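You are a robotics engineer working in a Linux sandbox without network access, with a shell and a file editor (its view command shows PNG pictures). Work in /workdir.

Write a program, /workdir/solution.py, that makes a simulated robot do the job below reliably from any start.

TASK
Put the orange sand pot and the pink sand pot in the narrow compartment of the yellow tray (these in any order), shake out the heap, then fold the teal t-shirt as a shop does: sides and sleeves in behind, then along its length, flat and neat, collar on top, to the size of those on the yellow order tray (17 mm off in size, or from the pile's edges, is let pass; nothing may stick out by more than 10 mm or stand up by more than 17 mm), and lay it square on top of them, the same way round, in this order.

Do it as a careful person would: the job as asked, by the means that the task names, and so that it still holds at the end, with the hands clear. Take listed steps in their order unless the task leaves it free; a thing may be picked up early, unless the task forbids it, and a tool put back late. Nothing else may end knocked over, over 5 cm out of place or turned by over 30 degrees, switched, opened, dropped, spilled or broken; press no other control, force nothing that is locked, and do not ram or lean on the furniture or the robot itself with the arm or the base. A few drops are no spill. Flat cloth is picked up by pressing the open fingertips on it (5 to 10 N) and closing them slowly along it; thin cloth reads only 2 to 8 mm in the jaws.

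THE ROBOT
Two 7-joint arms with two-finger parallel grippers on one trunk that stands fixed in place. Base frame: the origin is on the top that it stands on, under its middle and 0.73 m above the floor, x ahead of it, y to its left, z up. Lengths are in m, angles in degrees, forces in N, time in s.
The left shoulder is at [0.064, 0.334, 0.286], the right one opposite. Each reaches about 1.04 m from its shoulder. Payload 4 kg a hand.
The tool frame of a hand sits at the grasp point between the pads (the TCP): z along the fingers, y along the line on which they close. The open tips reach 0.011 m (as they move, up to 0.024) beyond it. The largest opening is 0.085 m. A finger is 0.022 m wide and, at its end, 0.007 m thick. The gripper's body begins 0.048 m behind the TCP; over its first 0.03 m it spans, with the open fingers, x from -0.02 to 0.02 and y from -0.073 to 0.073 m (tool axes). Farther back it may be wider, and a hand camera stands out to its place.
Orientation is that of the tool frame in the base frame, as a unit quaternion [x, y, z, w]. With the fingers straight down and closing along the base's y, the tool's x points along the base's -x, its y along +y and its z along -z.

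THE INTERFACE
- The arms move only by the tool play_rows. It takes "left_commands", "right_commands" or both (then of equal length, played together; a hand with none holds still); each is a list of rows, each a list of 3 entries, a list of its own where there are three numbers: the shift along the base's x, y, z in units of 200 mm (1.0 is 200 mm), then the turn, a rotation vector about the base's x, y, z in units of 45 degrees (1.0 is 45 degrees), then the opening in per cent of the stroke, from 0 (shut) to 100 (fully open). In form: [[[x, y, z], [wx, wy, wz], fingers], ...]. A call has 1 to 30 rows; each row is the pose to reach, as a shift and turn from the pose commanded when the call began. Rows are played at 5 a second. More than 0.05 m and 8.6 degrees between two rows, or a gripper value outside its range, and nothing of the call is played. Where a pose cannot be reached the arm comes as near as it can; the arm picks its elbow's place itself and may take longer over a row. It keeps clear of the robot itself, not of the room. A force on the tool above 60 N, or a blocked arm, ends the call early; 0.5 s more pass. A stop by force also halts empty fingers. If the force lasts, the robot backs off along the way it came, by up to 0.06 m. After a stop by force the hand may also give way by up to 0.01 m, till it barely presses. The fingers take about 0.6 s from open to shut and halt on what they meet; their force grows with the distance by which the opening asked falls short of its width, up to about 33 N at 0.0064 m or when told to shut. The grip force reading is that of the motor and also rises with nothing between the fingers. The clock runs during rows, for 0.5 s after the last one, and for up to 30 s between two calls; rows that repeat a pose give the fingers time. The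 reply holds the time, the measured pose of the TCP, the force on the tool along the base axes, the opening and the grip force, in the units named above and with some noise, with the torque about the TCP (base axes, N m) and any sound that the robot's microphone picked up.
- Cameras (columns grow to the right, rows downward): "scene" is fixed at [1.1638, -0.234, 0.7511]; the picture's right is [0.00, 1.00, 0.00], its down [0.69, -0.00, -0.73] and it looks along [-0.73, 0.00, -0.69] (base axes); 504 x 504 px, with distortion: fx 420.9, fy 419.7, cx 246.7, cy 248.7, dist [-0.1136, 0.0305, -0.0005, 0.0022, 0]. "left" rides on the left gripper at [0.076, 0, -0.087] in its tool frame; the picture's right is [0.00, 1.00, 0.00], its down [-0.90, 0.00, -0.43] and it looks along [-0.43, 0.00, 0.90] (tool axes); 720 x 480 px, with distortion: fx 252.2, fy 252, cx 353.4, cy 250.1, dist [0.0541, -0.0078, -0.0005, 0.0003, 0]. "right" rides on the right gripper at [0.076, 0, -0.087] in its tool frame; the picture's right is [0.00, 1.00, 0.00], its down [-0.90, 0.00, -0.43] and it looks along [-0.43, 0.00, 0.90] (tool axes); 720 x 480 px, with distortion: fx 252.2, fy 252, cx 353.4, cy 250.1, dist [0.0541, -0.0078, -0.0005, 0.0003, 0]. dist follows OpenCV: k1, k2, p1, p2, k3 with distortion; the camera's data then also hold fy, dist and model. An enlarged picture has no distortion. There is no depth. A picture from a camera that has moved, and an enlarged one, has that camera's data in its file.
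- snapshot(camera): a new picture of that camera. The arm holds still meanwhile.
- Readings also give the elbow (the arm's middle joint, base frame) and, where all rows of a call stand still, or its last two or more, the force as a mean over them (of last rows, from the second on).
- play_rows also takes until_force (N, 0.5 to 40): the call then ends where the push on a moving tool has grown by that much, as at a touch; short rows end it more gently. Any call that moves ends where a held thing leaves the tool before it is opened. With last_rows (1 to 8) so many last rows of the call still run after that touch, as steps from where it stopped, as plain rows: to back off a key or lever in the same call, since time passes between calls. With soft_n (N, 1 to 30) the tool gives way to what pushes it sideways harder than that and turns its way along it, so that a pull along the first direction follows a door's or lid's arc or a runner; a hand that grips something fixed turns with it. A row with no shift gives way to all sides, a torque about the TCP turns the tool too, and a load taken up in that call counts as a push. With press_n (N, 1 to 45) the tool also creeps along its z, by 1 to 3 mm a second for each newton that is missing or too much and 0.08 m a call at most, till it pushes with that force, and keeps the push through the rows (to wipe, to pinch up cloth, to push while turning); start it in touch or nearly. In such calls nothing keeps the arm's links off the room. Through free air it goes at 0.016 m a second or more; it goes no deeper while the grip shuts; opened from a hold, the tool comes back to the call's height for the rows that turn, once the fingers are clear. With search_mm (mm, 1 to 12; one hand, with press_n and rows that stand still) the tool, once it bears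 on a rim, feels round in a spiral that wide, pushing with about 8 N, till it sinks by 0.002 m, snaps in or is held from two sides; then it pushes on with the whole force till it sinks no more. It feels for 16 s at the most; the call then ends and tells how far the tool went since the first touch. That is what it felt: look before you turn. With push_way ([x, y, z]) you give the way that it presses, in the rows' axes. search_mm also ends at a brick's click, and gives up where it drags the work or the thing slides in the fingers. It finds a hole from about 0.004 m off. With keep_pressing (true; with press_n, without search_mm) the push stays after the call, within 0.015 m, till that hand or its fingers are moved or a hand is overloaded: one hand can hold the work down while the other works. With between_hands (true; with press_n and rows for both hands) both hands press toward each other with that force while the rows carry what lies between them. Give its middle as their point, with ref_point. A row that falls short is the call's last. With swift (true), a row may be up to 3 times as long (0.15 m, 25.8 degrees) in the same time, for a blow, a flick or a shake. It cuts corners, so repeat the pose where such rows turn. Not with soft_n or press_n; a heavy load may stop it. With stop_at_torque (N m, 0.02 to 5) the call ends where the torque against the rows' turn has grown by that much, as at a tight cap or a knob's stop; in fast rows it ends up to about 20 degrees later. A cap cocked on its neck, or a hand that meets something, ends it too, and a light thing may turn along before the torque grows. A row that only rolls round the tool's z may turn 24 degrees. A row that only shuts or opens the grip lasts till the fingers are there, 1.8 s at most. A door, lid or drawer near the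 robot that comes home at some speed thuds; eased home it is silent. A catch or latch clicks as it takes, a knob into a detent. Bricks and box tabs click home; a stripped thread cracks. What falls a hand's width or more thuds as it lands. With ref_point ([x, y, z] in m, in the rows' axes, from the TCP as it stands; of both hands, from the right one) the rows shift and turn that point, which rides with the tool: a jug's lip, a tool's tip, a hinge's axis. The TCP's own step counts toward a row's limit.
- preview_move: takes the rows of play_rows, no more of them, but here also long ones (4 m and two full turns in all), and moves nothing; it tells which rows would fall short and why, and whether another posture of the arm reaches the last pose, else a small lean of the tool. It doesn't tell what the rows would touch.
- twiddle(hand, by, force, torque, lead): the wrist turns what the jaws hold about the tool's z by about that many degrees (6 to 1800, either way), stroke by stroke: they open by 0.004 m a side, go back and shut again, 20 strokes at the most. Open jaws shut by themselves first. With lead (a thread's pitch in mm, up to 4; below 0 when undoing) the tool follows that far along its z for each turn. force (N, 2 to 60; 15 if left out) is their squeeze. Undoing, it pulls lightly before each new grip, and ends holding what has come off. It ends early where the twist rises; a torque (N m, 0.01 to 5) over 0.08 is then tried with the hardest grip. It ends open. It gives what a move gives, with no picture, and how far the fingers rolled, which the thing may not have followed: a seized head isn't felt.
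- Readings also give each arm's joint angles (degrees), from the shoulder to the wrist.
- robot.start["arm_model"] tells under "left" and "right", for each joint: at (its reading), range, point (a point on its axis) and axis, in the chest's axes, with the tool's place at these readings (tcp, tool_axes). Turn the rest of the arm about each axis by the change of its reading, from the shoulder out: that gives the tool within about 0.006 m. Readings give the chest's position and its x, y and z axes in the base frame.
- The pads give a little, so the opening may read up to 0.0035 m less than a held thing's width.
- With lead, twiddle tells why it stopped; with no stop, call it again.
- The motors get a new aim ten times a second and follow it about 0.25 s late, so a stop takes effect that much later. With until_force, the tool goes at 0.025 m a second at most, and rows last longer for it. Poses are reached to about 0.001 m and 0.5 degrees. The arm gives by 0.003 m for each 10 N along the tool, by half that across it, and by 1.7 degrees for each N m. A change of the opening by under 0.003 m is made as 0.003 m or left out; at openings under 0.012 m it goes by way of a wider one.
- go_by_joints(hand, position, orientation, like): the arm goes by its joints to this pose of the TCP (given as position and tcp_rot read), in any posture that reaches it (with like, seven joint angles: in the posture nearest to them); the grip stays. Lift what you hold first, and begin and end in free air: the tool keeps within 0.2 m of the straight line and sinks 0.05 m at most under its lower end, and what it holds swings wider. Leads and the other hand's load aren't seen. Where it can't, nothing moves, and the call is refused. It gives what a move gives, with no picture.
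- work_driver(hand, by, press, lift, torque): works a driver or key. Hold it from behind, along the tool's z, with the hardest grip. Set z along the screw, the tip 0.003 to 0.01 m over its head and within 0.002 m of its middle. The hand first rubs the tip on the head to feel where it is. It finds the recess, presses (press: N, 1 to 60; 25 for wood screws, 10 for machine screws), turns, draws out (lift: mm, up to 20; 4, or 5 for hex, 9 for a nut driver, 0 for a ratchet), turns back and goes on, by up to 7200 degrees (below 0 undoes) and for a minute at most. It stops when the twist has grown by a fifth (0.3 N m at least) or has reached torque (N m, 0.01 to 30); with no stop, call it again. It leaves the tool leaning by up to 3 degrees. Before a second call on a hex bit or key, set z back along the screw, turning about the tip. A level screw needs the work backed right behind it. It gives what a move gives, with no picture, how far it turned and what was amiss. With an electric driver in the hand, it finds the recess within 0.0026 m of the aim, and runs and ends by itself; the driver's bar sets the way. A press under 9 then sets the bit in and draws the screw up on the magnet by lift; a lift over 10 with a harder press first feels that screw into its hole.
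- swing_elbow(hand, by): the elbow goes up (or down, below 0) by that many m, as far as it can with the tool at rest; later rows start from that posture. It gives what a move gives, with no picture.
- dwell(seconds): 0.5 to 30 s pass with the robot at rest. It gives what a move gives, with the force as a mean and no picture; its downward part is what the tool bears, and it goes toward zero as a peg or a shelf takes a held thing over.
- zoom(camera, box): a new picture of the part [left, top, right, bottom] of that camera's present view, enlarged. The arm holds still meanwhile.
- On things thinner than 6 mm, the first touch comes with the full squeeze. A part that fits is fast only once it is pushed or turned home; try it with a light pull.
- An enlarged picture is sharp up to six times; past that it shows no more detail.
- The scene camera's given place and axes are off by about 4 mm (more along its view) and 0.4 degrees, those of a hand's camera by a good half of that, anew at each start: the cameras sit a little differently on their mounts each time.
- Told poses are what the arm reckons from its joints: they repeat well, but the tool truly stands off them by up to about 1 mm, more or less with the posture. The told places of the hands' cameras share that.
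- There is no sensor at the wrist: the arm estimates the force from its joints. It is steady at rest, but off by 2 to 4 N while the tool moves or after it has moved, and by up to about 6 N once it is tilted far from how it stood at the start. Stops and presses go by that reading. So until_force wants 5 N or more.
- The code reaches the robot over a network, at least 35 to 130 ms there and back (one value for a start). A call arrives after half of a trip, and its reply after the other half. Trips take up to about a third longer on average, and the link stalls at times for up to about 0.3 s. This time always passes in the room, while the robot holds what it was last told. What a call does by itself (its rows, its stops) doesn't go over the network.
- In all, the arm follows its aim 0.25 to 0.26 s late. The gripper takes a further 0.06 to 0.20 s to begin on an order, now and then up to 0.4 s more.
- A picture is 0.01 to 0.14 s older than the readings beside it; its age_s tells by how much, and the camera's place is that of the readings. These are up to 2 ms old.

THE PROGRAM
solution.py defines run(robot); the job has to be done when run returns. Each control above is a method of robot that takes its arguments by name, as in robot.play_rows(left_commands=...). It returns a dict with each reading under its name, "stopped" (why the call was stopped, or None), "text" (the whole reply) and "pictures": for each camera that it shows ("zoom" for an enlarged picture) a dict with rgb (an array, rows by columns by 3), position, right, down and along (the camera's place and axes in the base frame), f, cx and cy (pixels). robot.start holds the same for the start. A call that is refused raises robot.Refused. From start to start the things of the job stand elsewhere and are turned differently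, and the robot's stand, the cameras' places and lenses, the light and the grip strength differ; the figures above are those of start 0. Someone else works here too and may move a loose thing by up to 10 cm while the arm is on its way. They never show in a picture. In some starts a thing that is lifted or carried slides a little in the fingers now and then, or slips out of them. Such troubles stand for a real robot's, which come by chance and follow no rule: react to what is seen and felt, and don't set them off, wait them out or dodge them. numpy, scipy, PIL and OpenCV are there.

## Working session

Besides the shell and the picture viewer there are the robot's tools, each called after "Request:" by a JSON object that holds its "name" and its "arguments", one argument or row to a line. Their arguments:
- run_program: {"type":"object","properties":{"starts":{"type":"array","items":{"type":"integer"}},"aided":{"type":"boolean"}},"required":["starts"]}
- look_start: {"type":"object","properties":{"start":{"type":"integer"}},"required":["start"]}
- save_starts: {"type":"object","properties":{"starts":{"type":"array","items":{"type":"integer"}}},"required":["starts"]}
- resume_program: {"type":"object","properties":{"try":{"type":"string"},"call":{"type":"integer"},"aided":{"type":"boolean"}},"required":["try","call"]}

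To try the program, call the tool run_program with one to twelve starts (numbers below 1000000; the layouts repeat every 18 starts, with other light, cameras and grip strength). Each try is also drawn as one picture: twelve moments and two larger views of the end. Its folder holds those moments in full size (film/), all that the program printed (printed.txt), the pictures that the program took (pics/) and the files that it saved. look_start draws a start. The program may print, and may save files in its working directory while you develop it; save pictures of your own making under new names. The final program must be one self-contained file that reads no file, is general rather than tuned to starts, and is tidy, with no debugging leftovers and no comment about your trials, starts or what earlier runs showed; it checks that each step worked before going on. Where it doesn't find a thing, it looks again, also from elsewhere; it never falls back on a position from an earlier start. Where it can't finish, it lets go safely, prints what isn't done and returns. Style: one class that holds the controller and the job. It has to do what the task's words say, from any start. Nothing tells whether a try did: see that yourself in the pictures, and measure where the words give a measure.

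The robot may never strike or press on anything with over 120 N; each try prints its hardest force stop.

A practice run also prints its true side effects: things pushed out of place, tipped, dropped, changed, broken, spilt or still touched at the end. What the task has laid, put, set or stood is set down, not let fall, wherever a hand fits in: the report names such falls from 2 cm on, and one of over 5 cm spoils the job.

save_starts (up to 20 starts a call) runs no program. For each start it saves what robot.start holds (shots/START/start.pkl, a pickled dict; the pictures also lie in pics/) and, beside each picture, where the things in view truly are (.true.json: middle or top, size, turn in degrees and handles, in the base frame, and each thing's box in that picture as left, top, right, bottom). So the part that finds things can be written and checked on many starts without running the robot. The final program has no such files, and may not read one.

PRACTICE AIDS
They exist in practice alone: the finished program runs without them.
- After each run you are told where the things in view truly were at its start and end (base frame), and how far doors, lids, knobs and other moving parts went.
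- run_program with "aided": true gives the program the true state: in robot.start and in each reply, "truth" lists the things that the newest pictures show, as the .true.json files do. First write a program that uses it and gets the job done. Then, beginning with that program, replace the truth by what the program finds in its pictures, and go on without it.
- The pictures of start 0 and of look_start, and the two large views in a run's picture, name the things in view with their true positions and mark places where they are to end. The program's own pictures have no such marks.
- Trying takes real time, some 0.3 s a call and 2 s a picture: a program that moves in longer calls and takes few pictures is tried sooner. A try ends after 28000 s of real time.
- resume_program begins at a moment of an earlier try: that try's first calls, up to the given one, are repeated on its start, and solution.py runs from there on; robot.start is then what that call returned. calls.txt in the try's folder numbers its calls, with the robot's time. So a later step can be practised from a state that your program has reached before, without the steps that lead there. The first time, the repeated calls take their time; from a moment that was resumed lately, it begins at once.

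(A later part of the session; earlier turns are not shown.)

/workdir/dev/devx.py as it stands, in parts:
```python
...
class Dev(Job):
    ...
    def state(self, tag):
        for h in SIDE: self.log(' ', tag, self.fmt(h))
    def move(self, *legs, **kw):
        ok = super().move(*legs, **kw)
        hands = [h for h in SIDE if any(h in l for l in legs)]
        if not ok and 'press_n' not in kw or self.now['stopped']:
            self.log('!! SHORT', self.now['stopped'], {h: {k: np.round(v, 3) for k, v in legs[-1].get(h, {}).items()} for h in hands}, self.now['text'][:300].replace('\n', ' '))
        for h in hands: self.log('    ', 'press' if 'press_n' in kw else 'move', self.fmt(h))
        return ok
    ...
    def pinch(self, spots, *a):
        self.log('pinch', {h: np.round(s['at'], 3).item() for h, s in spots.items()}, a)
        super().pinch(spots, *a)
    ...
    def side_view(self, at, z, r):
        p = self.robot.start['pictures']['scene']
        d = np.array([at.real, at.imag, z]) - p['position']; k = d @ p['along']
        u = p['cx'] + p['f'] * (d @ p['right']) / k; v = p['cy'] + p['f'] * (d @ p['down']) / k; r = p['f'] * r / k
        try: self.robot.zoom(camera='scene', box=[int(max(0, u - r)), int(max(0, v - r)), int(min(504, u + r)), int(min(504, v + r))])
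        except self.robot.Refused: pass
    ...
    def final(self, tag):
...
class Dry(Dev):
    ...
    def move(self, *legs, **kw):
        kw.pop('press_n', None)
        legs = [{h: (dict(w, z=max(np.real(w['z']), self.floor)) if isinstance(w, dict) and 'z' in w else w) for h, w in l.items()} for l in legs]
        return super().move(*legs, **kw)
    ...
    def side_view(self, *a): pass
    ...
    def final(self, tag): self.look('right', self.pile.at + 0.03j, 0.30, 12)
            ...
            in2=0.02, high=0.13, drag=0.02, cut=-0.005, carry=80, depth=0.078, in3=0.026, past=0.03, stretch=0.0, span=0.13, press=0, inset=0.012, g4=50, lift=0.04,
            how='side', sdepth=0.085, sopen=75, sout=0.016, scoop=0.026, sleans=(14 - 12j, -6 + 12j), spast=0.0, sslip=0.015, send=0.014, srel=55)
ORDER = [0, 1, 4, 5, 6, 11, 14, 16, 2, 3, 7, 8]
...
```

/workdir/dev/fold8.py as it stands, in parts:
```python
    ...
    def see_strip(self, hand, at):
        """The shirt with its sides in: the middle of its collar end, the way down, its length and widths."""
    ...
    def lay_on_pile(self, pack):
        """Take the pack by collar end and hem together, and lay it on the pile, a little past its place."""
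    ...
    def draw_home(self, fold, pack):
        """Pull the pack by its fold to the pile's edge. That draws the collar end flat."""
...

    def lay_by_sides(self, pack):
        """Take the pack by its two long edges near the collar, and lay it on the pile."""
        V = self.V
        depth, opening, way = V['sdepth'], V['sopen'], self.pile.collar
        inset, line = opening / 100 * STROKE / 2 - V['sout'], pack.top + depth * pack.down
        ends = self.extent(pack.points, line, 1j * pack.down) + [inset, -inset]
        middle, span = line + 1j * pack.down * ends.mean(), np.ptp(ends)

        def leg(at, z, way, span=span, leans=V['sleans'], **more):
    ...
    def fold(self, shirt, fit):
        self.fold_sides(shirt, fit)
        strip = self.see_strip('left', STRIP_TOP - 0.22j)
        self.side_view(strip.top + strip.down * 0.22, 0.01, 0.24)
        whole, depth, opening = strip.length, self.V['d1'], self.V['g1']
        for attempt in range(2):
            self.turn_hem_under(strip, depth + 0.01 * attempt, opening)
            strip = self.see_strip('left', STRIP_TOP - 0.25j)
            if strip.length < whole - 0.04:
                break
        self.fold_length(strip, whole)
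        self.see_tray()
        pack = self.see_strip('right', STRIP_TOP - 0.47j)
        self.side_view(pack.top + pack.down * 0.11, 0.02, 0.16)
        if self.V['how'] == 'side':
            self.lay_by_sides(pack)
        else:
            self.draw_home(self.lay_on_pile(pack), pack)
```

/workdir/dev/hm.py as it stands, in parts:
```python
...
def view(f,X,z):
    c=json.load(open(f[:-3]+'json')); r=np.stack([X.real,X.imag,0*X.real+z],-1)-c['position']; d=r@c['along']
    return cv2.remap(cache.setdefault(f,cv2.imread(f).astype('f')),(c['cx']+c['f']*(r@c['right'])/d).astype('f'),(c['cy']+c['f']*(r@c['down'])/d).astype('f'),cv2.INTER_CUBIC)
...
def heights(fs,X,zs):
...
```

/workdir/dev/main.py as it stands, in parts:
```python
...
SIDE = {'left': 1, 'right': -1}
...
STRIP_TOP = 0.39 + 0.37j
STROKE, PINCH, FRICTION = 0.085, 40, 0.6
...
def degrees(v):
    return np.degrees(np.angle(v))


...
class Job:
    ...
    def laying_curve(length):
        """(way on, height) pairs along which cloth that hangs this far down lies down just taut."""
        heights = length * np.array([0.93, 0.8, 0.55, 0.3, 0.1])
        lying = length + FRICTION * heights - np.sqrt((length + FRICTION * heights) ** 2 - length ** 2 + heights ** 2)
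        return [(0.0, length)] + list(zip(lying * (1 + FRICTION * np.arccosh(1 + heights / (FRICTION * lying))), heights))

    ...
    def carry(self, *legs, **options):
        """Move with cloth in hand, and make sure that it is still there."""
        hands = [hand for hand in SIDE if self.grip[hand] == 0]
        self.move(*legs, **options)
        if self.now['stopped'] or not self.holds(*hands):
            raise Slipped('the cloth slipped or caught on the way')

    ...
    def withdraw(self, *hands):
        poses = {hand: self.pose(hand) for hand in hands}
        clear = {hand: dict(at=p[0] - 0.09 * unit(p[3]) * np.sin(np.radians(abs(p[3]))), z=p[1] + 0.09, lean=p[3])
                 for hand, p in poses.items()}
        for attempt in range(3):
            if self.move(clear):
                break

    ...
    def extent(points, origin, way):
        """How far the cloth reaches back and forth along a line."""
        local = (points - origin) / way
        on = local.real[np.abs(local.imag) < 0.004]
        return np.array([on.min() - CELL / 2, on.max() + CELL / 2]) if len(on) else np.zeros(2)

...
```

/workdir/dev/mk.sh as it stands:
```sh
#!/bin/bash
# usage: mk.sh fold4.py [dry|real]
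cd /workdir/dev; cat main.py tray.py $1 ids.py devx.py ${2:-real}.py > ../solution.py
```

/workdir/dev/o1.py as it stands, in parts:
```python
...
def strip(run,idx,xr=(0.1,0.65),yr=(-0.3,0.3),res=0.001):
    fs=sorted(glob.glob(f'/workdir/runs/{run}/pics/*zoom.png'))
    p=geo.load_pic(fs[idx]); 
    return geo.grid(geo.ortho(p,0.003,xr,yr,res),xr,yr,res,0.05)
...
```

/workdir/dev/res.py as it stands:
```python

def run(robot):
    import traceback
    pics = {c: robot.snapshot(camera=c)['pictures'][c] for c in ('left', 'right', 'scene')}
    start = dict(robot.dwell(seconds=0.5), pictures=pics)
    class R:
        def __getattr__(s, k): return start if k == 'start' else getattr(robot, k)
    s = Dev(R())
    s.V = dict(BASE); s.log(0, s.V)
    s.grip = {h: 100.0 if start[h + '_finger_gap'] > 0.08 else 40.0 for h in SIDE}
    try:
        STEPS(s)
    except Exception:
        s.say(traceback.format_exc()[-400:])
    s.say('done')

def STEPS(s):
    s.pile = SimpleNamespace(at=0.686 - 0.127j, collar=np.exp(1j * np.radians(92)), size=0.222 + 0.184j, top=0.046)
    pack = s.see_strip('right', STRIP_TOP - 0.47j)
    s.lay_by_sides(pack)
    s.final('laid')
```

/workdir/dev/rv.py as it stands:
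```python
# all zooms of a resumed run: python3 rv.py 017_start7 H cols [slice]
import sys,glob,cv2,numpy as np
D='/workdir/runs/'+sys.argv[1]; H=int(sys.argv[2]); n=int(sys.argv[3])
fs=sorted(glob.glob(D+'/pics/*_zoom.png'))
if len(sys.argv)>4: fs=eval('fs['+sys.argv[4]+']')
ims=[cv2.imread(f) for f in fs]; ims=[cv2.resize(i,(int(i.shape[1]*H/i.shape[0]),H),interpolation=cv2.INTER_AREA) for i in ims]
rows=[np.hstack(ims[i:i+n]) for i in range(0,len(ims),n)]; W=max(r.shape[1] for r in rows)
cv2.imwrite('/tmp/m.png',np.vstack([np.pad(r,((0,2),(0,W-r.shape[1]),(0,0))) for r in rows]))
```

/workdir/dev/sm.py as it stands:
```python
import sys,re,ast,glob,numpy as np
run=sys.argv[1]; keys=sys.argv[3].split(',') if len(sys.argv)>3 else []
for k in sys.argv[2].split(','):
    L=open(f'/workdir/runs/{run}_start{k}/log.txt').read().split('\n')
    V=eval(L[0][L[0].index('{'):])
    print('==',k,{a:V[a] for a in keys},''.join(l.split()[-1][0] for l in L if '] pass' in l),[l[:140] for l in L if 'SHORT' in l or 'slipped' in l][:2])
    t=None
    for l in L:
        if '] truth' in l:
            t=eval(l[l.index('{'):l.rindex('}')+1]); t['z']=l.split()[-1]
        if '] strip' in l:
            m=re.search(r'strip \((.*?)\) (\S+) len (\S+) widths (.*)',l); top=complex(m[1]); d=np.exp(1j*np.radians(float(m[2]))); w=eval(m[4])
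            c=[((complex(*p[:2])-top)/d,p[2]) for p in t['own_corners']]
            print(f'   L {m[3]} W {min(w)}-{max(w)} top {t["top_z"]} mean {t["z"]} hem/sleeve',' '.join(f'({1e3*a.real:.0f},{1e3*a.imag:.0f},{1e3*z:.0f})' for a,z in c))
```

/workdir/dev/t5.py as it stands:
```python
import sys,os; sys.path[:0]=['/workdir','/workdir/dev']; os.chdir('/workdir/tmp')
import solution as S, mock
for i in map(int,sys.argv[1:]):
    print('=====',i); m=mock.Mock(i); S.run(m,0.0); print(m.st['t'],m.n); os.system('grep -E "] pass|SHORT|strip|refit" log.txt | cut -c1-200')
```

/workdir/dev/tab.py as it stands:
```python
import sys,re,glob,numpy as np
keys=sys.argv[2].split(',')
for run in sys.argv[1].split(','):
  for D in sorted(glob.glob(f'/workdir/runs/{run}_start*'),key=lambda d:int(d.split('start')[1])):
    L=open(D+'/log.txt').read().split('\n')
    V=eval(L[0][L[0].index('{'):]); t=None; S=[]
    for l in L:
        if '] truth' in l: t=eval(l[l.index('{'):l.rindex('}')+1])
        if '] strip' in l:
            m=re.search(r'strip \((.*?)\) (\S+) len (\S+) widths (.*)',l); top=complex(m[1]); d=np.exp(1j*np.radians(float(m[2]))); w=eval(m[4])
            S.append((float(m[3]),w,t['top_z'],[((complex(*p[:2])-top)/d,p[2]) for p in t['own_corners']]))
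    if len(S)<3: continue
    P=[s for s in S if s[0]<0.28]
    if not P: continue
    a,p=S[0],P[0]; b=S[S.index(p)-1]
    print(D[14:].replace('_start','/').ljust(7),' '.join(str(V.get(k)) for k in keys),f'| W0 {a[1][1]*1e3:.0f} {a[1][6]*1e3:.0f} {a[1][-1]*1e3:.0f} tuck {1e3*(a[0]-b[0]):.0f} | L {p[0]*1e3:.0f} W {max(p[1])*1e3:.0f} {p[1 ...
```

View /tmp/m.png

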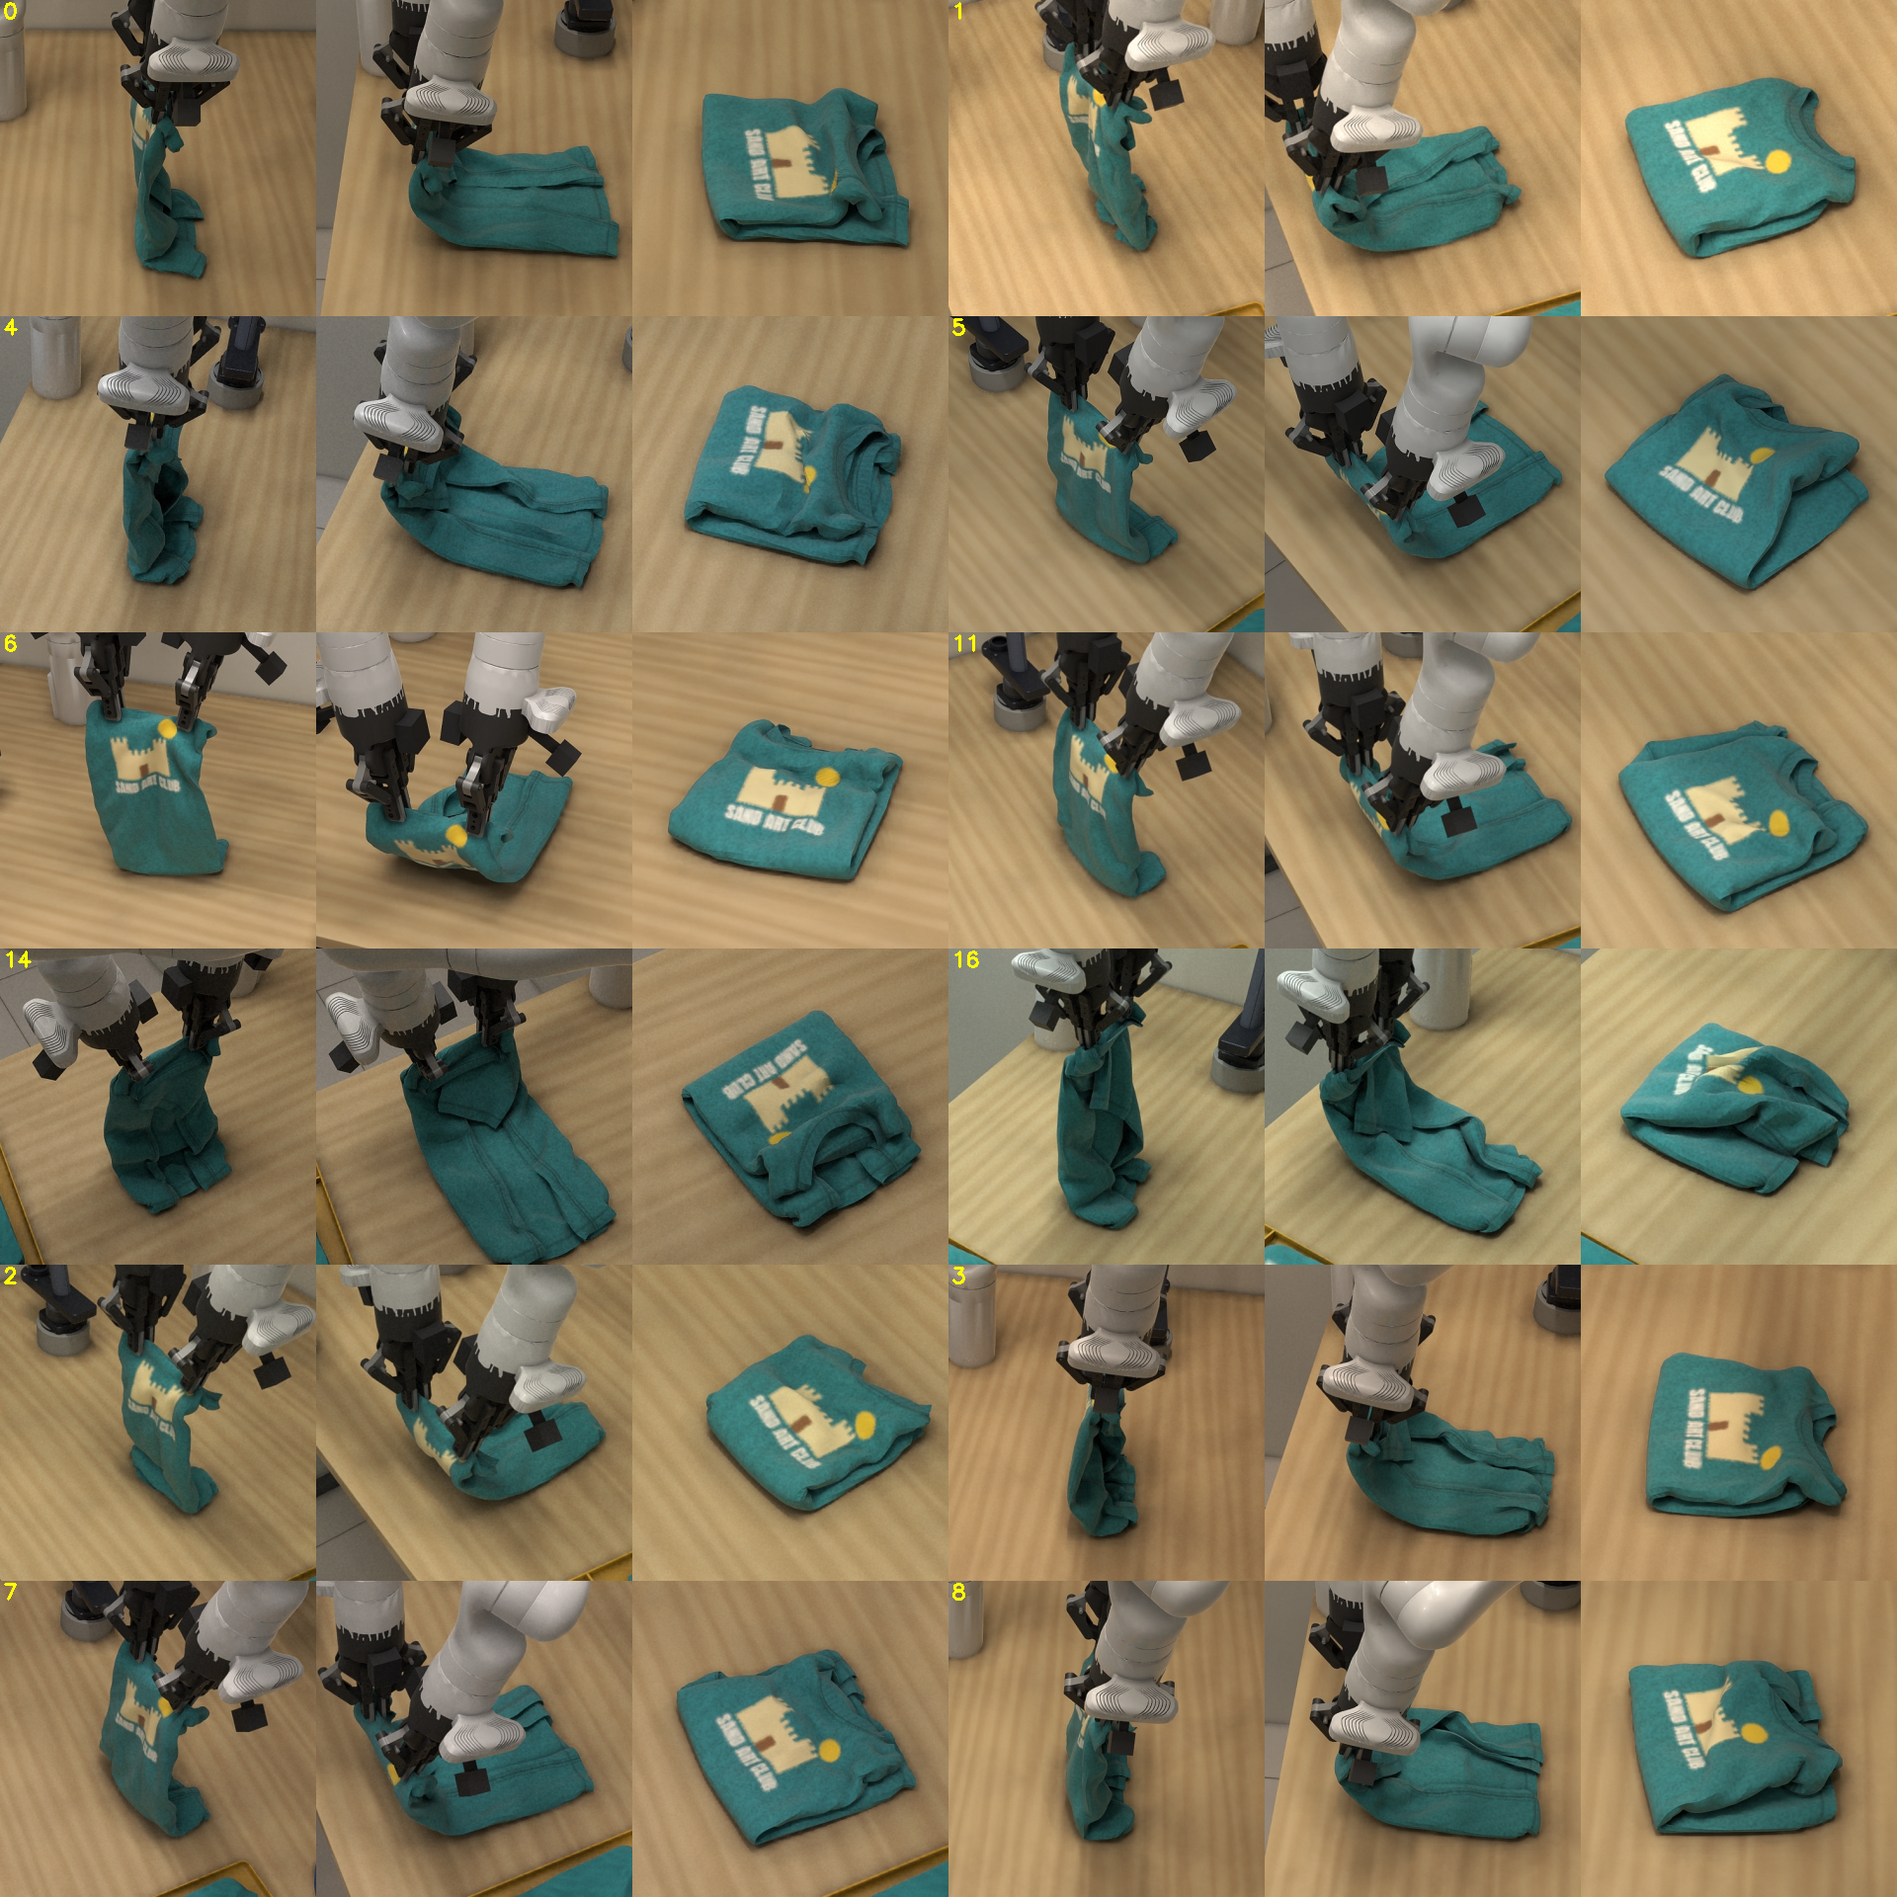

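```bash
cd /workdir/dev; sed -n '/def fold_length/,/def fold(/p' fold3.py | head -90; for r in 008_start7 011_start7 012_start7 013_start7; do head -1 ../runs/$r/log.txt | cut -c1-400; done; grep -n "inset\|0.0[0-9]* \* across" fold1.py fold2.py | head -20; python3 tab.py 012 mode,in2,high | head -14
```

```text
    def fold_length(self, strip, whole):
        """Lift the fold line over the tucked hem, and lay both halves down together."""
        depth = self.pile.size.real + 0.008
        leg = self.pinch_across(strip, depth, self.V['in2'], PINCH)
        hem, free, high = 2 * strip.length - whole - depth, whole - depth - RIDGE, self.V['high']
        curve = [(hem + on + self.V['drag'], z) for on, z in self.laying_curve(free)]
        start = np.interp(-high, [-z for on, z in curve], [on for on, z in curve])
        self.carry(leg(0.012, 0.055), leg(0.045, 0.8 * high), leg(hem + 0.04, high), leg(max(start, hem + 0.05), high), step=0.035)
        self.side_view(self.middle + 0.1 * strip.down, 0.06, 0.18)
        self.carry(*[leg(on, z) for on, z in curve if 0.03 < z < high], leg(hem + free + self.V['drag'] - 0.005, 0.034),
                   leg(hem + free + self.V['drag'] + 0.005, 0.016), step=0.035)
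        self.state('folded')
        self.release(*SIDE)

    def end_to_pile(self, pack):
        """Carry the pack by its open end, and lay it on the pile from its fold on."""
        depth, ridge = 0.058, self.V['carry'] / 100 * STROKE / 2
        self.pinch_across(pack, depth, 0.03, self.V['carry'], 'right', 10)
        middle, axis = self.middle, self.axis
        length = pack.length - depth - ridge
        self.carry(self.pair(middle + 0.02 * pack.down, axis, self.pile.top + length + 0.03, lean={'left': 12 - 12j, 'right': -9}), step=0.04)
        self.side_view(middle, 0.13, 0.18)
        turn = -self.pile.collar / pack.down
        end = self.pile.at + (middle - pack.top - pack.down * pack.length / 2) * turn - self.pile.collar * ridge
        self.lay(end, self.pile.collar, axis * turn, length, slip=0.012, clear=0.015, level=self.pile.top + 0.005,
                 yaw={'left': degrees(self.pile.collar) - 90, 'right': degrees(self.pile.collar) + 90},
                 lean={'left': 24 - 20j, 'right': 0})

    def side_to_pile(self, pack, side):
        """Take the pack by a long side, and draw it onto the pile."""
        across, opening = 1j * pack.down, self.V['carry']
        ridge, spots = opening / 100 * STROKE / 2, {}
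        for hand, depth in (('left', self.V['depth']), ('right', pack.length - 0.028)):
            line = pack.top + depth * pack.down
            edge = line + across * self.extent(pack.points, line, across)[int(side > 0)]
            spots[hand] = dict(at=edge - side * across * (ridge + self.V['margin']), inward=-side * across,
                               yaw=degrees(across) + 180 + 90 * SIDE[hand], lean=self.V['tilt'] * across)
        self.pinch(spots, 0.008, opening)
        self.state('pack held')
        middle, axis = (spots['left']['at'] + spots['right']['at']) / 2, spots['left']['at'] - spots['right']['at']
        turn, way = -self.pile.collar / pack.down, -1j * self.pile.collar
        end = self.pile.at + (middle - pack.top - pack.down * pack.length / 2) * turn - side * way * ridge
        yaws = {hand: spot['yaw'] + degrees(turn) for hand, spot in spots.items()}
        top = self.pile.top
        if side > 0:
            self.carry(self.pair(middle + 0.02 * across, axis, 0.05, lean=dict.fromkeys(SIDE, self.V['tilt'] * across)),
                       self.pair(end - 0.17 * way, axis * turn, top + self.V['over'], yaw=yaws, lean=dict.fromkeys(SIDE, self.V['tilt'] * way)), step=0.03)
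            self.side_view(end - 0.22 * way, 0.05, 0.18)
            self.carry(*[self.pair(end - back * way, axis * turn, top + z, lean=dict.fromkeys(SIDE, self.V['tilt'] * way))
                         for back, z in ((0.04, self.V['over']), (0, 0.016))], step=0.03)
        else:
            length = np.median(pack.widths) - 2 * ridge - self.V['margin']
            self.carry(self.pair(middle + 0.04 * across, axis, top + length + 0.03), step=0.04)
            self.side_view(middle, 0.13, 0.18)
            touch = end + way * (length + 0.012)
            self.carry(self.pair(touch + 0.02 * way, axis * turn, top + length + 0.025, yaw=yaws), rest=2)
            self.carry(*[self.pair(touch - way * (on + 0.012 * min(1, 3 * on / length)), axis * turn, top + 0.008 + z) for on, z in self.laying_curve(length)],
                       self.pair(end, axis * turn, top + 0.016), step=0.035)
        self.state('on pile')
        self.side_view(self.pile.at, 0.06, 0.17)
        poses = {hand: self.pose(hand) for hand in SIDE}
        tilts = {hand: np.radians((p[3] / way).real) for hand, p in poses.items()}
        self.move({hand: dict(at=p[0] + side * way * ridge * np.cos(tilts[hand]), z=p[1] + max(0, side * ridge * np.sin(tilts[hand])) + 0.003,
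                              lean=p[3], grip=opening) for hand, p in poses.items()}, step=0.01)
        self.withdraw(*SIDE)

    def fold(self, shirt, fit):
[0.0 0s] 7 {'rounds': 5, 'passes': 2, 'trails': 2, 'across': 0.13, 'perp': True, 'fold': 'T', 'roll': 0.0, 'taut': 0.008, 'tilt': 30, 'apart': 6, 'lx': 22, 'slip': 0.02}
[0.0 0s] 7 {'rounds': 5, 'hem': -0.005, 'open': 0.019, 'quick': True, 'narrow': (0.03, 0.044), 'cross': 'X1', 'd1': 0, 'g1': 0, 'rho': 0, 'depth': 0.052, 'carry': 58, 'lean': (16-20j)}
[0.0 0s] 7 {'rounds': 5, 'hem': -0.005, 'open': 0.019, 'quick': True, 'narrow': (0.03, 0.044), 'cross': 'X1', 'd1': 0, 'g1': 0, 'rho': 0, 'depth': 0.052, 'carry': 58, 'lean': (16-20j)}
[0.0 0s] 7 {'rounds': 7, 'open': 0.019, 'narrow': (0.03, 0.044), 'taut': True, 'dip': -0.012, 'in1': 0.045, 'd1': 0.095, 'g1': 45, 'step1': 0.04, 'in2': 0.035, 'high': 0.14, 'drag': 0.015, 'side': 0, 'carry': 70, 'margin': 0, 'tilt': 0, 'depth': 0.058, 'over': 0.035}
fold1.py:14:        ends = [middle + way * (self.end_of(shirt, middle, way) - inset) + 0.012 * out for way, inset in ((-down, 0.024), (down, 0.02))]
fold2.py:51:        return ends.mean(), SIDE[far] * (ends[1] - ends[0] + 0.004 * across)
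012/2   None None None | W0 174 176 188 tuck 61 | L 229 W 199 181 top 43 | (107,-38,18) (107,60,15) (90,-22,31) (79,41,2)
012/4   None None None | W0 182 178 186 tuck 61 | L 227 W 198 192 top 44 | (113,-39,22) (128,53,31) (113,-23,22) (103,51,5)
012/5   None None None | W0 178 178 176 tuck 75 | L 237 W 198 190 top 38 | (70,-65,21) (94,47,11) (97,-12,15) (84,44,13)
012/6   None None None | W0 180 180 184 tuck 105 | L 246 W 200 186 top 41 | (109,-65,21) (144,40,25) (97,5,28) (84,43,1)
012/14  None None None | W0 178 182 180 tuck 77 | L 232 W 194 190 top 48 | (112,-43,21) (112,55,16) (97,-10,24) (84,45,1)
012/16  None None None | W0 186 186 172 tuck 73 | L 225 W 196 186 top 54 | (104,2,13) (107,32,17) (100,-0,41) (86,33,4)
```

```bash
cd /workdir/dev; sed -n '40,110p' fold2.py; python3 sm.py 012 0,1,7,8,3,11 cross,d1,g1 | cut -c1-150; sed -n '98,106p' ../runs/016_start7/calls.txt
```

```text
        strip.top, strip.down, strip.length, strip.widths = top, down, length, np.ptp(edges, axis=1)
        self.note_strip(strip)
        return strip

    def pinch_across(self, strip, depth, opening=PINCH, far='left', apart=0):
        """Pinch both long edges at a depth below the collar. Gives the hands' middle, and the line between them."""
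        across, line = 1j * strip.down, strip.top + depth * strip.down
        ends = line + across * (self.extent(strip.points, line, across) + [0.02, -0.02])
        self.pinch({far: dict(at=ends[1], yaw=degrees(across) + 180, inward=-across, lean=-apart * across),
                    OTHER[far]: dict(at=ends[0], yaw=degrees(across) + 180 + 180 * SIDE[far], inward=across, lean=apart * across)},
                   0.004, opening)
        return ends.mean(), SIDE[far] * (ends[1] - ends[0] + 0.004 * across)

    def turn_hem_under(self, strip, depth, opening):
        """Turn the last few centimetres under, so that the sides never hang free and spring open."""
        middle, axis = self.pinch_across(strip, strip.length - depth, opening)
        free = depth - opening / 100 * STROKE / 2
        self.carry(*[self.pair(middle + on * strip.down, axis, z, lean=dict.fromkeys(SIDE, -tilt * strip.down))
                     for on, z, tilt in ((-0.02, free + 0.02, 0), (-0.005, 0.8 * free, 8), (free - 0.01, 0.026, 20), (free + 0.005, 0.012, 20))], step=0.02)
        self.state('hem under')
        self.side_view(middle, 0.03, 0.16)
        self.release(*SIDE)

    def fold_length(self, strip):
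        """Turn the part between the fold line and the tucked hem over like a page."""
        depth = self.pile.size.real + 0.008
        middle, axis = self.pinch_across(strip, depth)
        if self.V['cross'] == 'X1':
            hang = strip.length - depth - RIDGE
            path = [(-0.02, 0.06), (-0.05, hang + 0.005)] + [(on - 0.03, z) for on, z in self.laying_curve(hang)[1:-1]] + [(hang - 0.022, 0.036), (hang - 0.01, 0.016)]
            self.carry(*[self.pair(middle + on * strip.down, axis, z) for on, z in path])
        else:
            radius = strip.length - depth - RIDGE - 0.01
            arc = radius * (1 - self.V['rho'] * np.exp(-1j * np.radians([25, 55, 90, 120]))) + 0.015j
            path = list(arc) + [2 * radius + on + 1j * z for on, z in ((-0.01, 0.055), (0.023, 0.036), (0.035, 0.016))]
            legs = [self.pair(middle + p.real * strip.down, axis, p.imag) for p in path]
            self.carry(*legs[:3], step=0.03)
            self.side_view(middle + radius * strip.down, 0.05, 0.18)
            self.carry(*legs[3:], step=0.03)
        self.state('folded')
        self.release(*SIDE)

    def lay_on_pile(self, pack):
        """Carry the pack by its open end, and lay it on the pile from its fold on."""
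        depth, ridge = self.V['depth'], self.V['carry'] / 100 * STROKE / 2
        middle, axis = self.pinch_across(pack, depth, self.V['carry'], 'right', 7)
        length = pack.length - depth - ridge
        self.carry(self.pair(middle + 0.02 * pack.down, axis, self.pile.top + length + 0.03, lean={'left': 10 - 12j, 'right': -7}), step=0.04)
        self.side_view(middle, 0.13, 0.18)
        turn = -self.pile.collar / pack.down
        end = self.pile.at + (middle - pack.top - pack.down * pack.length / 2) * turn - self.pile.collar * ridge
        self.lay(end, self.pile.collar, axis * turn, length, slip=0.012, clear=0.015, level=self.pile.top + 0.005,
                 yaw={'left': degrees(self.pile.collar) - 90, 'right': degrees(self.pile.collar) + 90},
                 lean={'left': self.V['lean'], 'right': 0})

    def fold(self, shirt, fit):
        self.fold_sides(shirt, fit)
        strip = self.see_strip(STRIP_TOP - 0.22j)
        self.side_view(strip.top + strip.down * 0.22, 0.01, 0.24)
        whole, depth, opening = strip.length, self.V['d1'], self.V['g1']
        if self.V['cross'] != 'X1':
            for attempt in range(2):
                self.turn_hem_under(strip, depth + 0.02 * attempt, opening)
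                strip = self.see_strip(STRIP_TOP - 0.22j)
                if strip.length < whole - 0.03:
                    break
        self.fold_length(strip)
        self.see_tray()
        pack = self.see_strip(STRIP_TOP - 0.44j)
        self.side_view(pack.top + pack.down * 0.11, 0.02, 0.16)
        self.lay_on_pile(pack)
== 0 {'cross': 'X3', 'd1': 0.065, 'g1': 65} hsh []
== 1 {'cross': 'X3', 'd1': 0.085, 'g1': 55} hsh []
== 7 {'cross': 'X1', 'd1': 0, 'g1': 0} hs []
   L 0.444 W 0.18-0.192 top 0.025 mean 0.025} hem/sleeve (435,-61,2) (428,38,2) (101,-19,16) (105,49,1)
   L 0.243 W 0.206-0.291 top 0.04 mean 0.04} hem/sleeve (87,-73,2) (59,111,2) (45,63,9) (50,-64,1)
== 8 {'cross': 'X3', 'd1': 0.075, 'g1': 60} hshs []
== 3 {'cross': 'X3', 'd1': 0.085, 'g1': 40} hs ["[289.3 1697s] !! SHORT stopped in row 4 (right hand): the held thing left the tool; the commanded pos
   L 0.441 W 0.182-0.19 top 0.026 mean 0.026} hem/sleeve (438,-42,2) (440,46,2) (121,-23,10) (102,45,1)
   L 0.353 W 0.182-0.23 top 0.033 mean 0.033} hem/sleeve (289,-104,1) (291,82,2) (124,-22,10) (100,46,1)
== 11 {'cross': 'X1', 'd1': 0, 'g1': 0} hsh []
98 206.5 s play_rows
99 208.4 s play_rows
100 210.5 s play_rows
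101 213.7 s play_rows
102 213.8 s zoom
103 213.8 s zoom
104 216.0 s go_by_joints
105 228.3 s go_by_joints
106 231.2 s play_rows
```

```bash
cd /workdir/dev; python3 - <<'E'
s=open('fold8.py').read()
i=s.index('    def lay_by_sides'); j=s.index('    def fold(self, shirt, fit):')
new='''    def direct(self, strip):
        """Lift the strip by its fold line, and lay both halves on the pile together."""
        V = self.V
        depth, opening, way, top = V['ddepth'], V['dopen'], self.pile.collar, self.pile.top
        ridge, line = opening / 100 * STROKE / 2, strip.top + depth * strip.down
        ends = self.extent(strip.points, line, 1j * strip.down) + [V['din'], -V['din']]
        middle, span = line + 1j * strip.down * ends.mean(), np.ptp(ends)

        def leg(at, z, way, leans, **more):
            return {hand: dict(at=at + 0.5j * side * span * way, z=z, yaw=degrees(way) - 90 * side, lean=-1j * way * lean,
                               inward=-1j * side * way, **more) for (hand, side), lean in zip(SIDE.items(), leans)}
        up = -strip.down
        self.pinch(leg(middle, 0, up, (16, -10)), 0.004, opening)
        self.state('strip held')
        free = depth - ridge
        span += V['stretch']
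        self.carry(leg(middle, 0.1, up, (16 - 10j, -8 + 5j)), leg(middle, top + free + 0.03, up, (20 - 15j, -6 + 8j)), step=0.03)
        self.side_view(middle, 0.15, 0.18)
        touch = self.pile.at + way * (self.pile.size.real / 2 + V['dslip'])
        self.carry(leg(touch + 0.015 * way, top + free + 0.03, way, (22 - 15j, 0 + 10j)), rest=2, step=0.03)
        self.side_view(touch, 0.15, 0.18)
        end = self.pile.at + way * (self.pile.size.real / 2 - free)
        self.carry(*[leg(touch - way * (on + V['dslip'] * min(1, 3 * on / free)), top + 0.008 + z, way, (22 - 15j, 15j)) for on, z in self.laying_curve(free)[:-1]],
                   leg(end, top + 0.022, way, (25 - 12j, 20j)), step=0.03)
        self.state('on pile')
        self.move(leg(end - 0.012 * way, top + 0.022, way, (25 - 12j, 20j), grip=45), step=0.004)
        self.move(leg(end - 0.05 * way, top + 0.03, way, (25 - 12j, 20j)), step=0.015)
        self.withdraw(*SIDE)
        self.side_view(self.pile.at, 0.06, 0.17)

'''
s=s[:i]+new+s[j:]
s=s.replace("""        whole, depth, opening = strip.length, self.V['d1'], self.V['g1']
""","""        if self.V['how'] == 'direct':
            return self.direct(strip)
        whole, depth, opening = strip.length, self.V['d1'], self.V['g1']
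""").replace("""        if self.V['how'] == 'side':
            self.lay_by_sides(pack)
        else:
            self.draw_home(self.lay_on_pile(pack), pack)""","        self.draw_home(self.lay_on_pile(pack), pack)")
open('fold9.py','w').write(s)
d=open('devx.py').read()
i=d.index("            how='side'"); j=d.index('ORDER =')
d=d[:i]+"            how='direct', ddepth=0.222, dopen=85, din=0.048, dslip=0.015)\n"+d[j:]
open('devx.py','w').write(d)
r=open('res.py').read()
i=r.index("    pack = s.see_strip")
r=r[:i]+'''    strip = s.see_strip('left', STRIP_TOP - 0.22j)
    s.direct(strip)
    s.final('laid')
'''
open('res.py','w').write(r)
E
./mk.sh fold9.py dry; python3 t5.py 0 1 7 | grep -v "'wall'\|] strip\|] pass"; ./mk.sh fold9.py res
```

```text
===== 0
  !! 76 ['direct', 'carry'] {'arms': (0.02, (25, 16), array([0.72, 0.07, 0.36]), array([ 0.79, -0.03,  0.35]))}
done
[115.0 1s]   strip held l (0.345,0.145,0.0090) yaw 0 lean (16,-0) gap 0.004 F [0.0, 0.0, 0.0] q [46, 33, 9, 49, -5, 98, 140] el [0.22, 0.17, 0.64]
[115.0 1s]   strip held r (0.437,0.145,0.0090) yaw 180 lean (-10,0) gap 0.004 F [0.0, 0.0, 0.0] q [32, 20, 67, 89, -18, 84, -144] el [0.19, -0.26, 0.68]
128.8 81
===== 1
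done
[114.0 1s]   strip held l (0.345,0.145,0.0090) yaw 0 lean (16,-0) gap 0.004 F [0.0, 0.0, 0.0] q [26, 38, -14, 52, 8, 90, 143] el [0.3, 0.22, 0.62]
[114.0 1s]   strip held r (0.437,0.145,0.0090) yaw 180 lean (-10,0) gap 0.004 F [0.0, 0.0, 0.0] q [109, -41, 72, 102, 38, 92, 140] el [0.16, -0.58, 0.61]
127.40000000000002 81
===== 7
done
[114.0 1s]   strip held l (0.345,0.145,0.0090) yaw 0 lean (16,-0) gap 0.004 F [0.0, 0.0, 0.0] q [35, 32, -12, 52, 6, 97, 135] el [0.24, 0.21, 0.64]
[114.0 1s]   strip held r (0.437,0.145,0.0090) yaw 180 lean (-10,0) gap 0.004 F [0.0, 0.0, 0.0] q [-18, 26, 24, 82, -11, 74, -138] el [0.24, -0.39, 0.66]
126.80000000000003 81
```

Request:
{"name": "resume_program", "arguments": {
  "try": "016_start7",
  "call": 103,
  "aided": true
}}

```text
start 7: the program ran to its end; ended at 266 s after 29 calls; force stops 0; side effects: none; picture: runs/024_start7/film.png
truly, at the start (base frame, m): orange sand pot middle [0.5, -0.242, 0.022], turned 15.0 degrees; narrow compartment of the yellow tray top [0.692, -0.302, 0.004], turned 2.0 degrees; pink sand pot middle [0.51, -0.123, 0.022], turned 4.0 degrees; teal t-shirt middle [0.253, -0.165, 0.032], its own corners (two of the hem, then the upper outer ends) [[0.249, -0.086, 0.001], [0.258, -0.158, 0.001], [0.155, -0.214, 0.001], [0.33, -0.11, 0.001]], the middle of its top edge [0.231, -0.249, 0.005], 20% lying open; folded teal t-shirt middle [0.685, -0.124, 0.035], turned 3.0 degrees; folded teal t-shirt middle [0.684, -0.126, 0.014], turned 2.0 degrees
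truly, at the end (base frame, m): orange sand pot middle [0.736, -0.299, 0.026], turned 14.0 degrees; narrow compartment of the yellow tray top [0.692, -0.302, 0.004], turned 2.0 degrees; pink sand pot middle [0.646, -0.304, 0.026], turned 3.0 degrees; teal t-shirt middle [0.689, -0.146, 0.062], its own corners (two of the hem, then the upper outer ends) [[0.629, -0.072, 0.049], [0.733, -0.05, 0.048], [0.634, -0.103, 0.076], [0.716, -0.097, 0.051]], the middle of its top edge [0.708, -0.04, 0.047], 26% lying open; folded teal t-shirt middle [0.685, -0.124, 0.035], turned 3.0 degrees; folded teal t-shirt middle [0.684, -0.126, 0.014], turned 2.0 degrees; yellow order tray middle [0.686, -0.167, 0.008], turned 2.0 degrees; batik mat middle [0.692, 0.179, 0.023], its own corners [[0.651, 0.261, 0.001], [0.79, 0.179, 0.002], [0.739, 0.233, 0.026], [0.625, 0.121, 0.001]], 22% lying open
done
```

```bash
cd /workdir/dev; cut -c1-220 ../runs/024_start7/log.txt | grep -v "move" | tail -9; python3 rv.py 024_start7 400 3 -6:
```

```text
[243.1 75s]      press r (0.427,0.137,0.0060) yaw 181 lean (-10,0) gap 0.0068 F [-0.8, 0.8, 7.4] q [45, 60, -5, 62, -3, 65, -46] el [0.32, -0.08, 0.5]
[243.1 75s]   strip held l (0.355,0.132,0.0073) yaw 1 lean (16,0) gap 0.008 F [2.2, -1.1, 7.9] q [63, 35, 25, 138, 55, -3, 80] el [0.18, 0.12, 0.63]
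[243.1 75s]   strip held r (0.427,0.137,0.0060) yaw 181 lean (-10,0) gap 0.0068 F [-0.8, 0.8, 7.4] q [45, 60, -5, 62, -3, 65, -46] el [0.32, -0.08, 0.5]
[252.6 144s]   on pile l (0.651,-0.204,0.0680) yaw 2 lean (26,-11) gap 0.0076 F [1.6, 1.7, 0.6] q [40, 61, -15, 54, 34, 43, 112] el [0.34, 0.09, 0.49]
[252.6 144s]   on pile r (0.725,-0.200,0.0688) yaw 182 lean (-1,20) gap 0.0068 F [-2.6, 0.7, -2.0] q [-3, 63, -11, 46, -11, 71, 3] el [0.43, -0.35, 0.48]
[262.8 172s] truth {'own_corners': [[0.629, -0.072, 0.049], [0.733, -0.05, 0.048], [0.634, -0.103, 0.076], [0.716, -0.097, 0.051]], 'neck': [0.708, -0.04, 0.047], 'lies_open': 0.26, 'top_z': 0.089} 0.062
[265.7 175s] truth {'own_corners': [[0.629, -0.072, 0.049], [0.733, -0.05, 0.048], [0.634, -0.103, 0.076], [0.716, -0.097, 0.051]], 'neck': [0.708, -0.04, 0.047], 'lies_open': 0.26, 'top_z': 0.089} 0.062
[265.7 175s] laid {'name': 'teal t-shirt', 'centre': [0.689, -0.146, 0.062], 'corners': [[0.775, -0.232, 0.067], [0.783, -0.036, 0.057], [0.599, -0.048, 0.065], [0.622, -0.247, 0.061]], 'top_z': 0.089, 'own_corners': [[0
[265.7 175s] done
```

View /tmp/m.png

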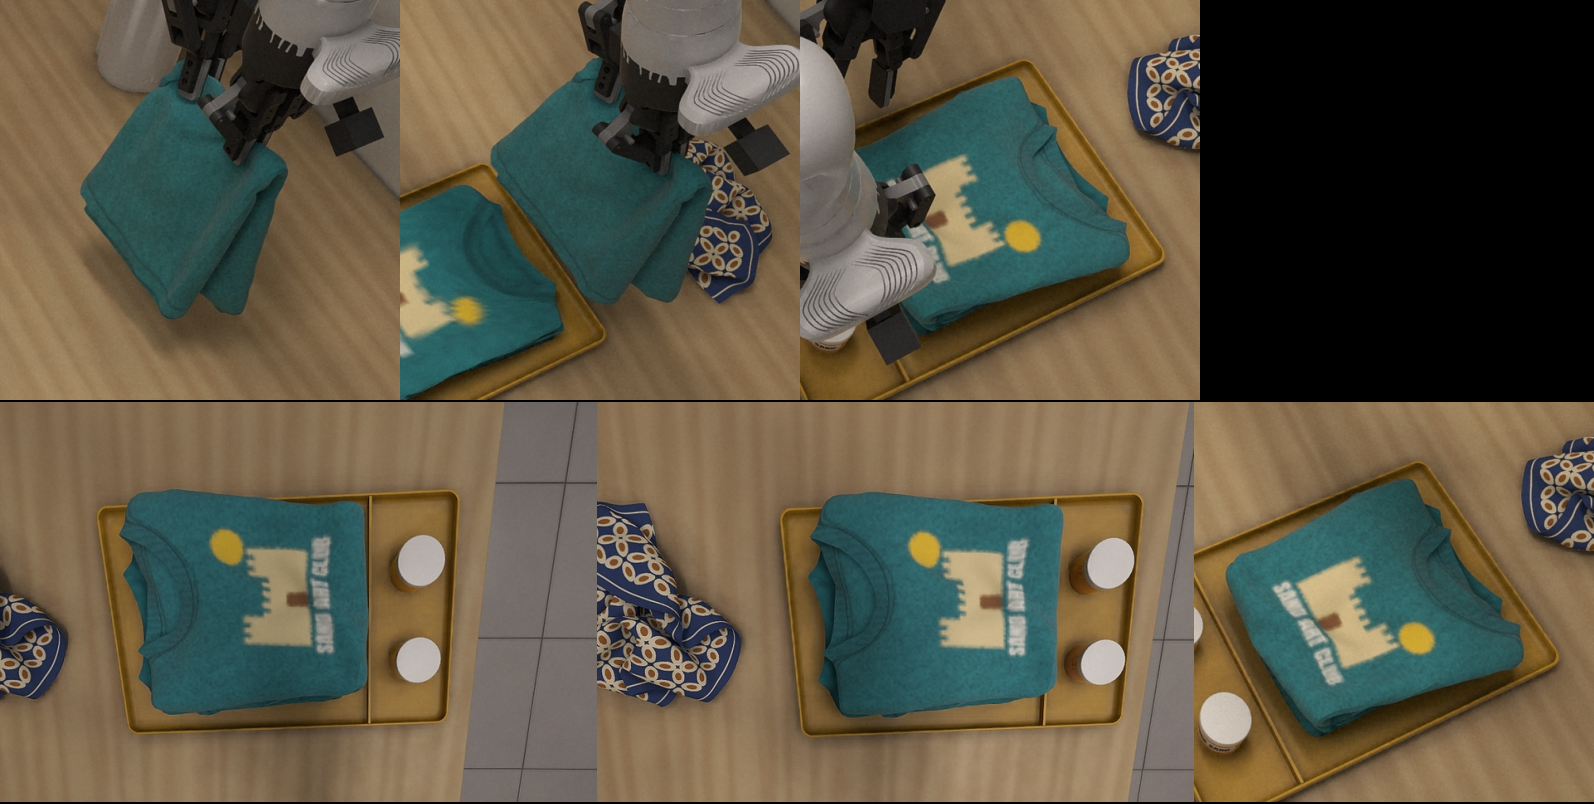

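```bash
cd /workdir/dev; cat > hr.py <<'E'
# stereo height map of a resumed run of start 7
import sys,glob,cv2,json,numpy as np,hm
ims=[]
for D in sys.argv[1].split(','):
    fs=[f for f in sorted(glob.glob('/workdir/runs/'+D+'/pics/*_zoom.png')) if json.load(open(f[:-3]+'json'))['position'][2]<0.6]
    at,c=0.686-0.127j,np.exp(1j*np.radians(92)); res=.001
    a,b=np.meshgrid(np.arange(-.13,.13,res),np.arange(-.15,.15,res),indexing='ij'); X=at+c*(b-1j*a)
    G=fs[-2:]; Z,C=hm.heights(G,X,np.arange(0.0,0.095,0.001))
    im=hm.view(G[-1],X,0.06); im=cv2.convertScaleAbs(im,alpha=190/np.percentile(im[...,2],90))
    h=cv2.applyColorMap(np.clip((Z-0.046)/0.04*255,0,255).astype('B'),cv2.COLORMAP_TURBO)
    for i in (im,h): cv2.rectangle(i,(150-114,130-94),(150+114,130+94),(0,0,255),1)
    print(np.median(Z[50:210,50:250])); ims.append(cv2.resize(np.hstack([im,h]),None,fx=1.6,fy=1.6))
cv2.imwrite('/tmp/m.png',np.vstack(ims))
E
python3 hr.py 024_start7; grep -n "laid" ../runs/024_start7/log.txt
```

```text
0.07200000000000001
37:[265.7 175s] laid {'name': 'teal t-shirt', 'centre': [0.689, -0.146, 0.062], 'corners': [[0.775, -0.232, 0.067], [0.783, -0.036, 0.057], [0.599, -0.048, 0.065], [0.622, -0.247, 0.061]], 'top_z': 0.089, 'own_corners': [[0.629, -0.072, 0.049], [0.733, -0.05, 0.048], [0.634, -0.103, 0.076], [0.716, -0.097, 0.051]], 'lies_open': 0.26, 'neck': [0.708, -0.04, 0.047]}
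```

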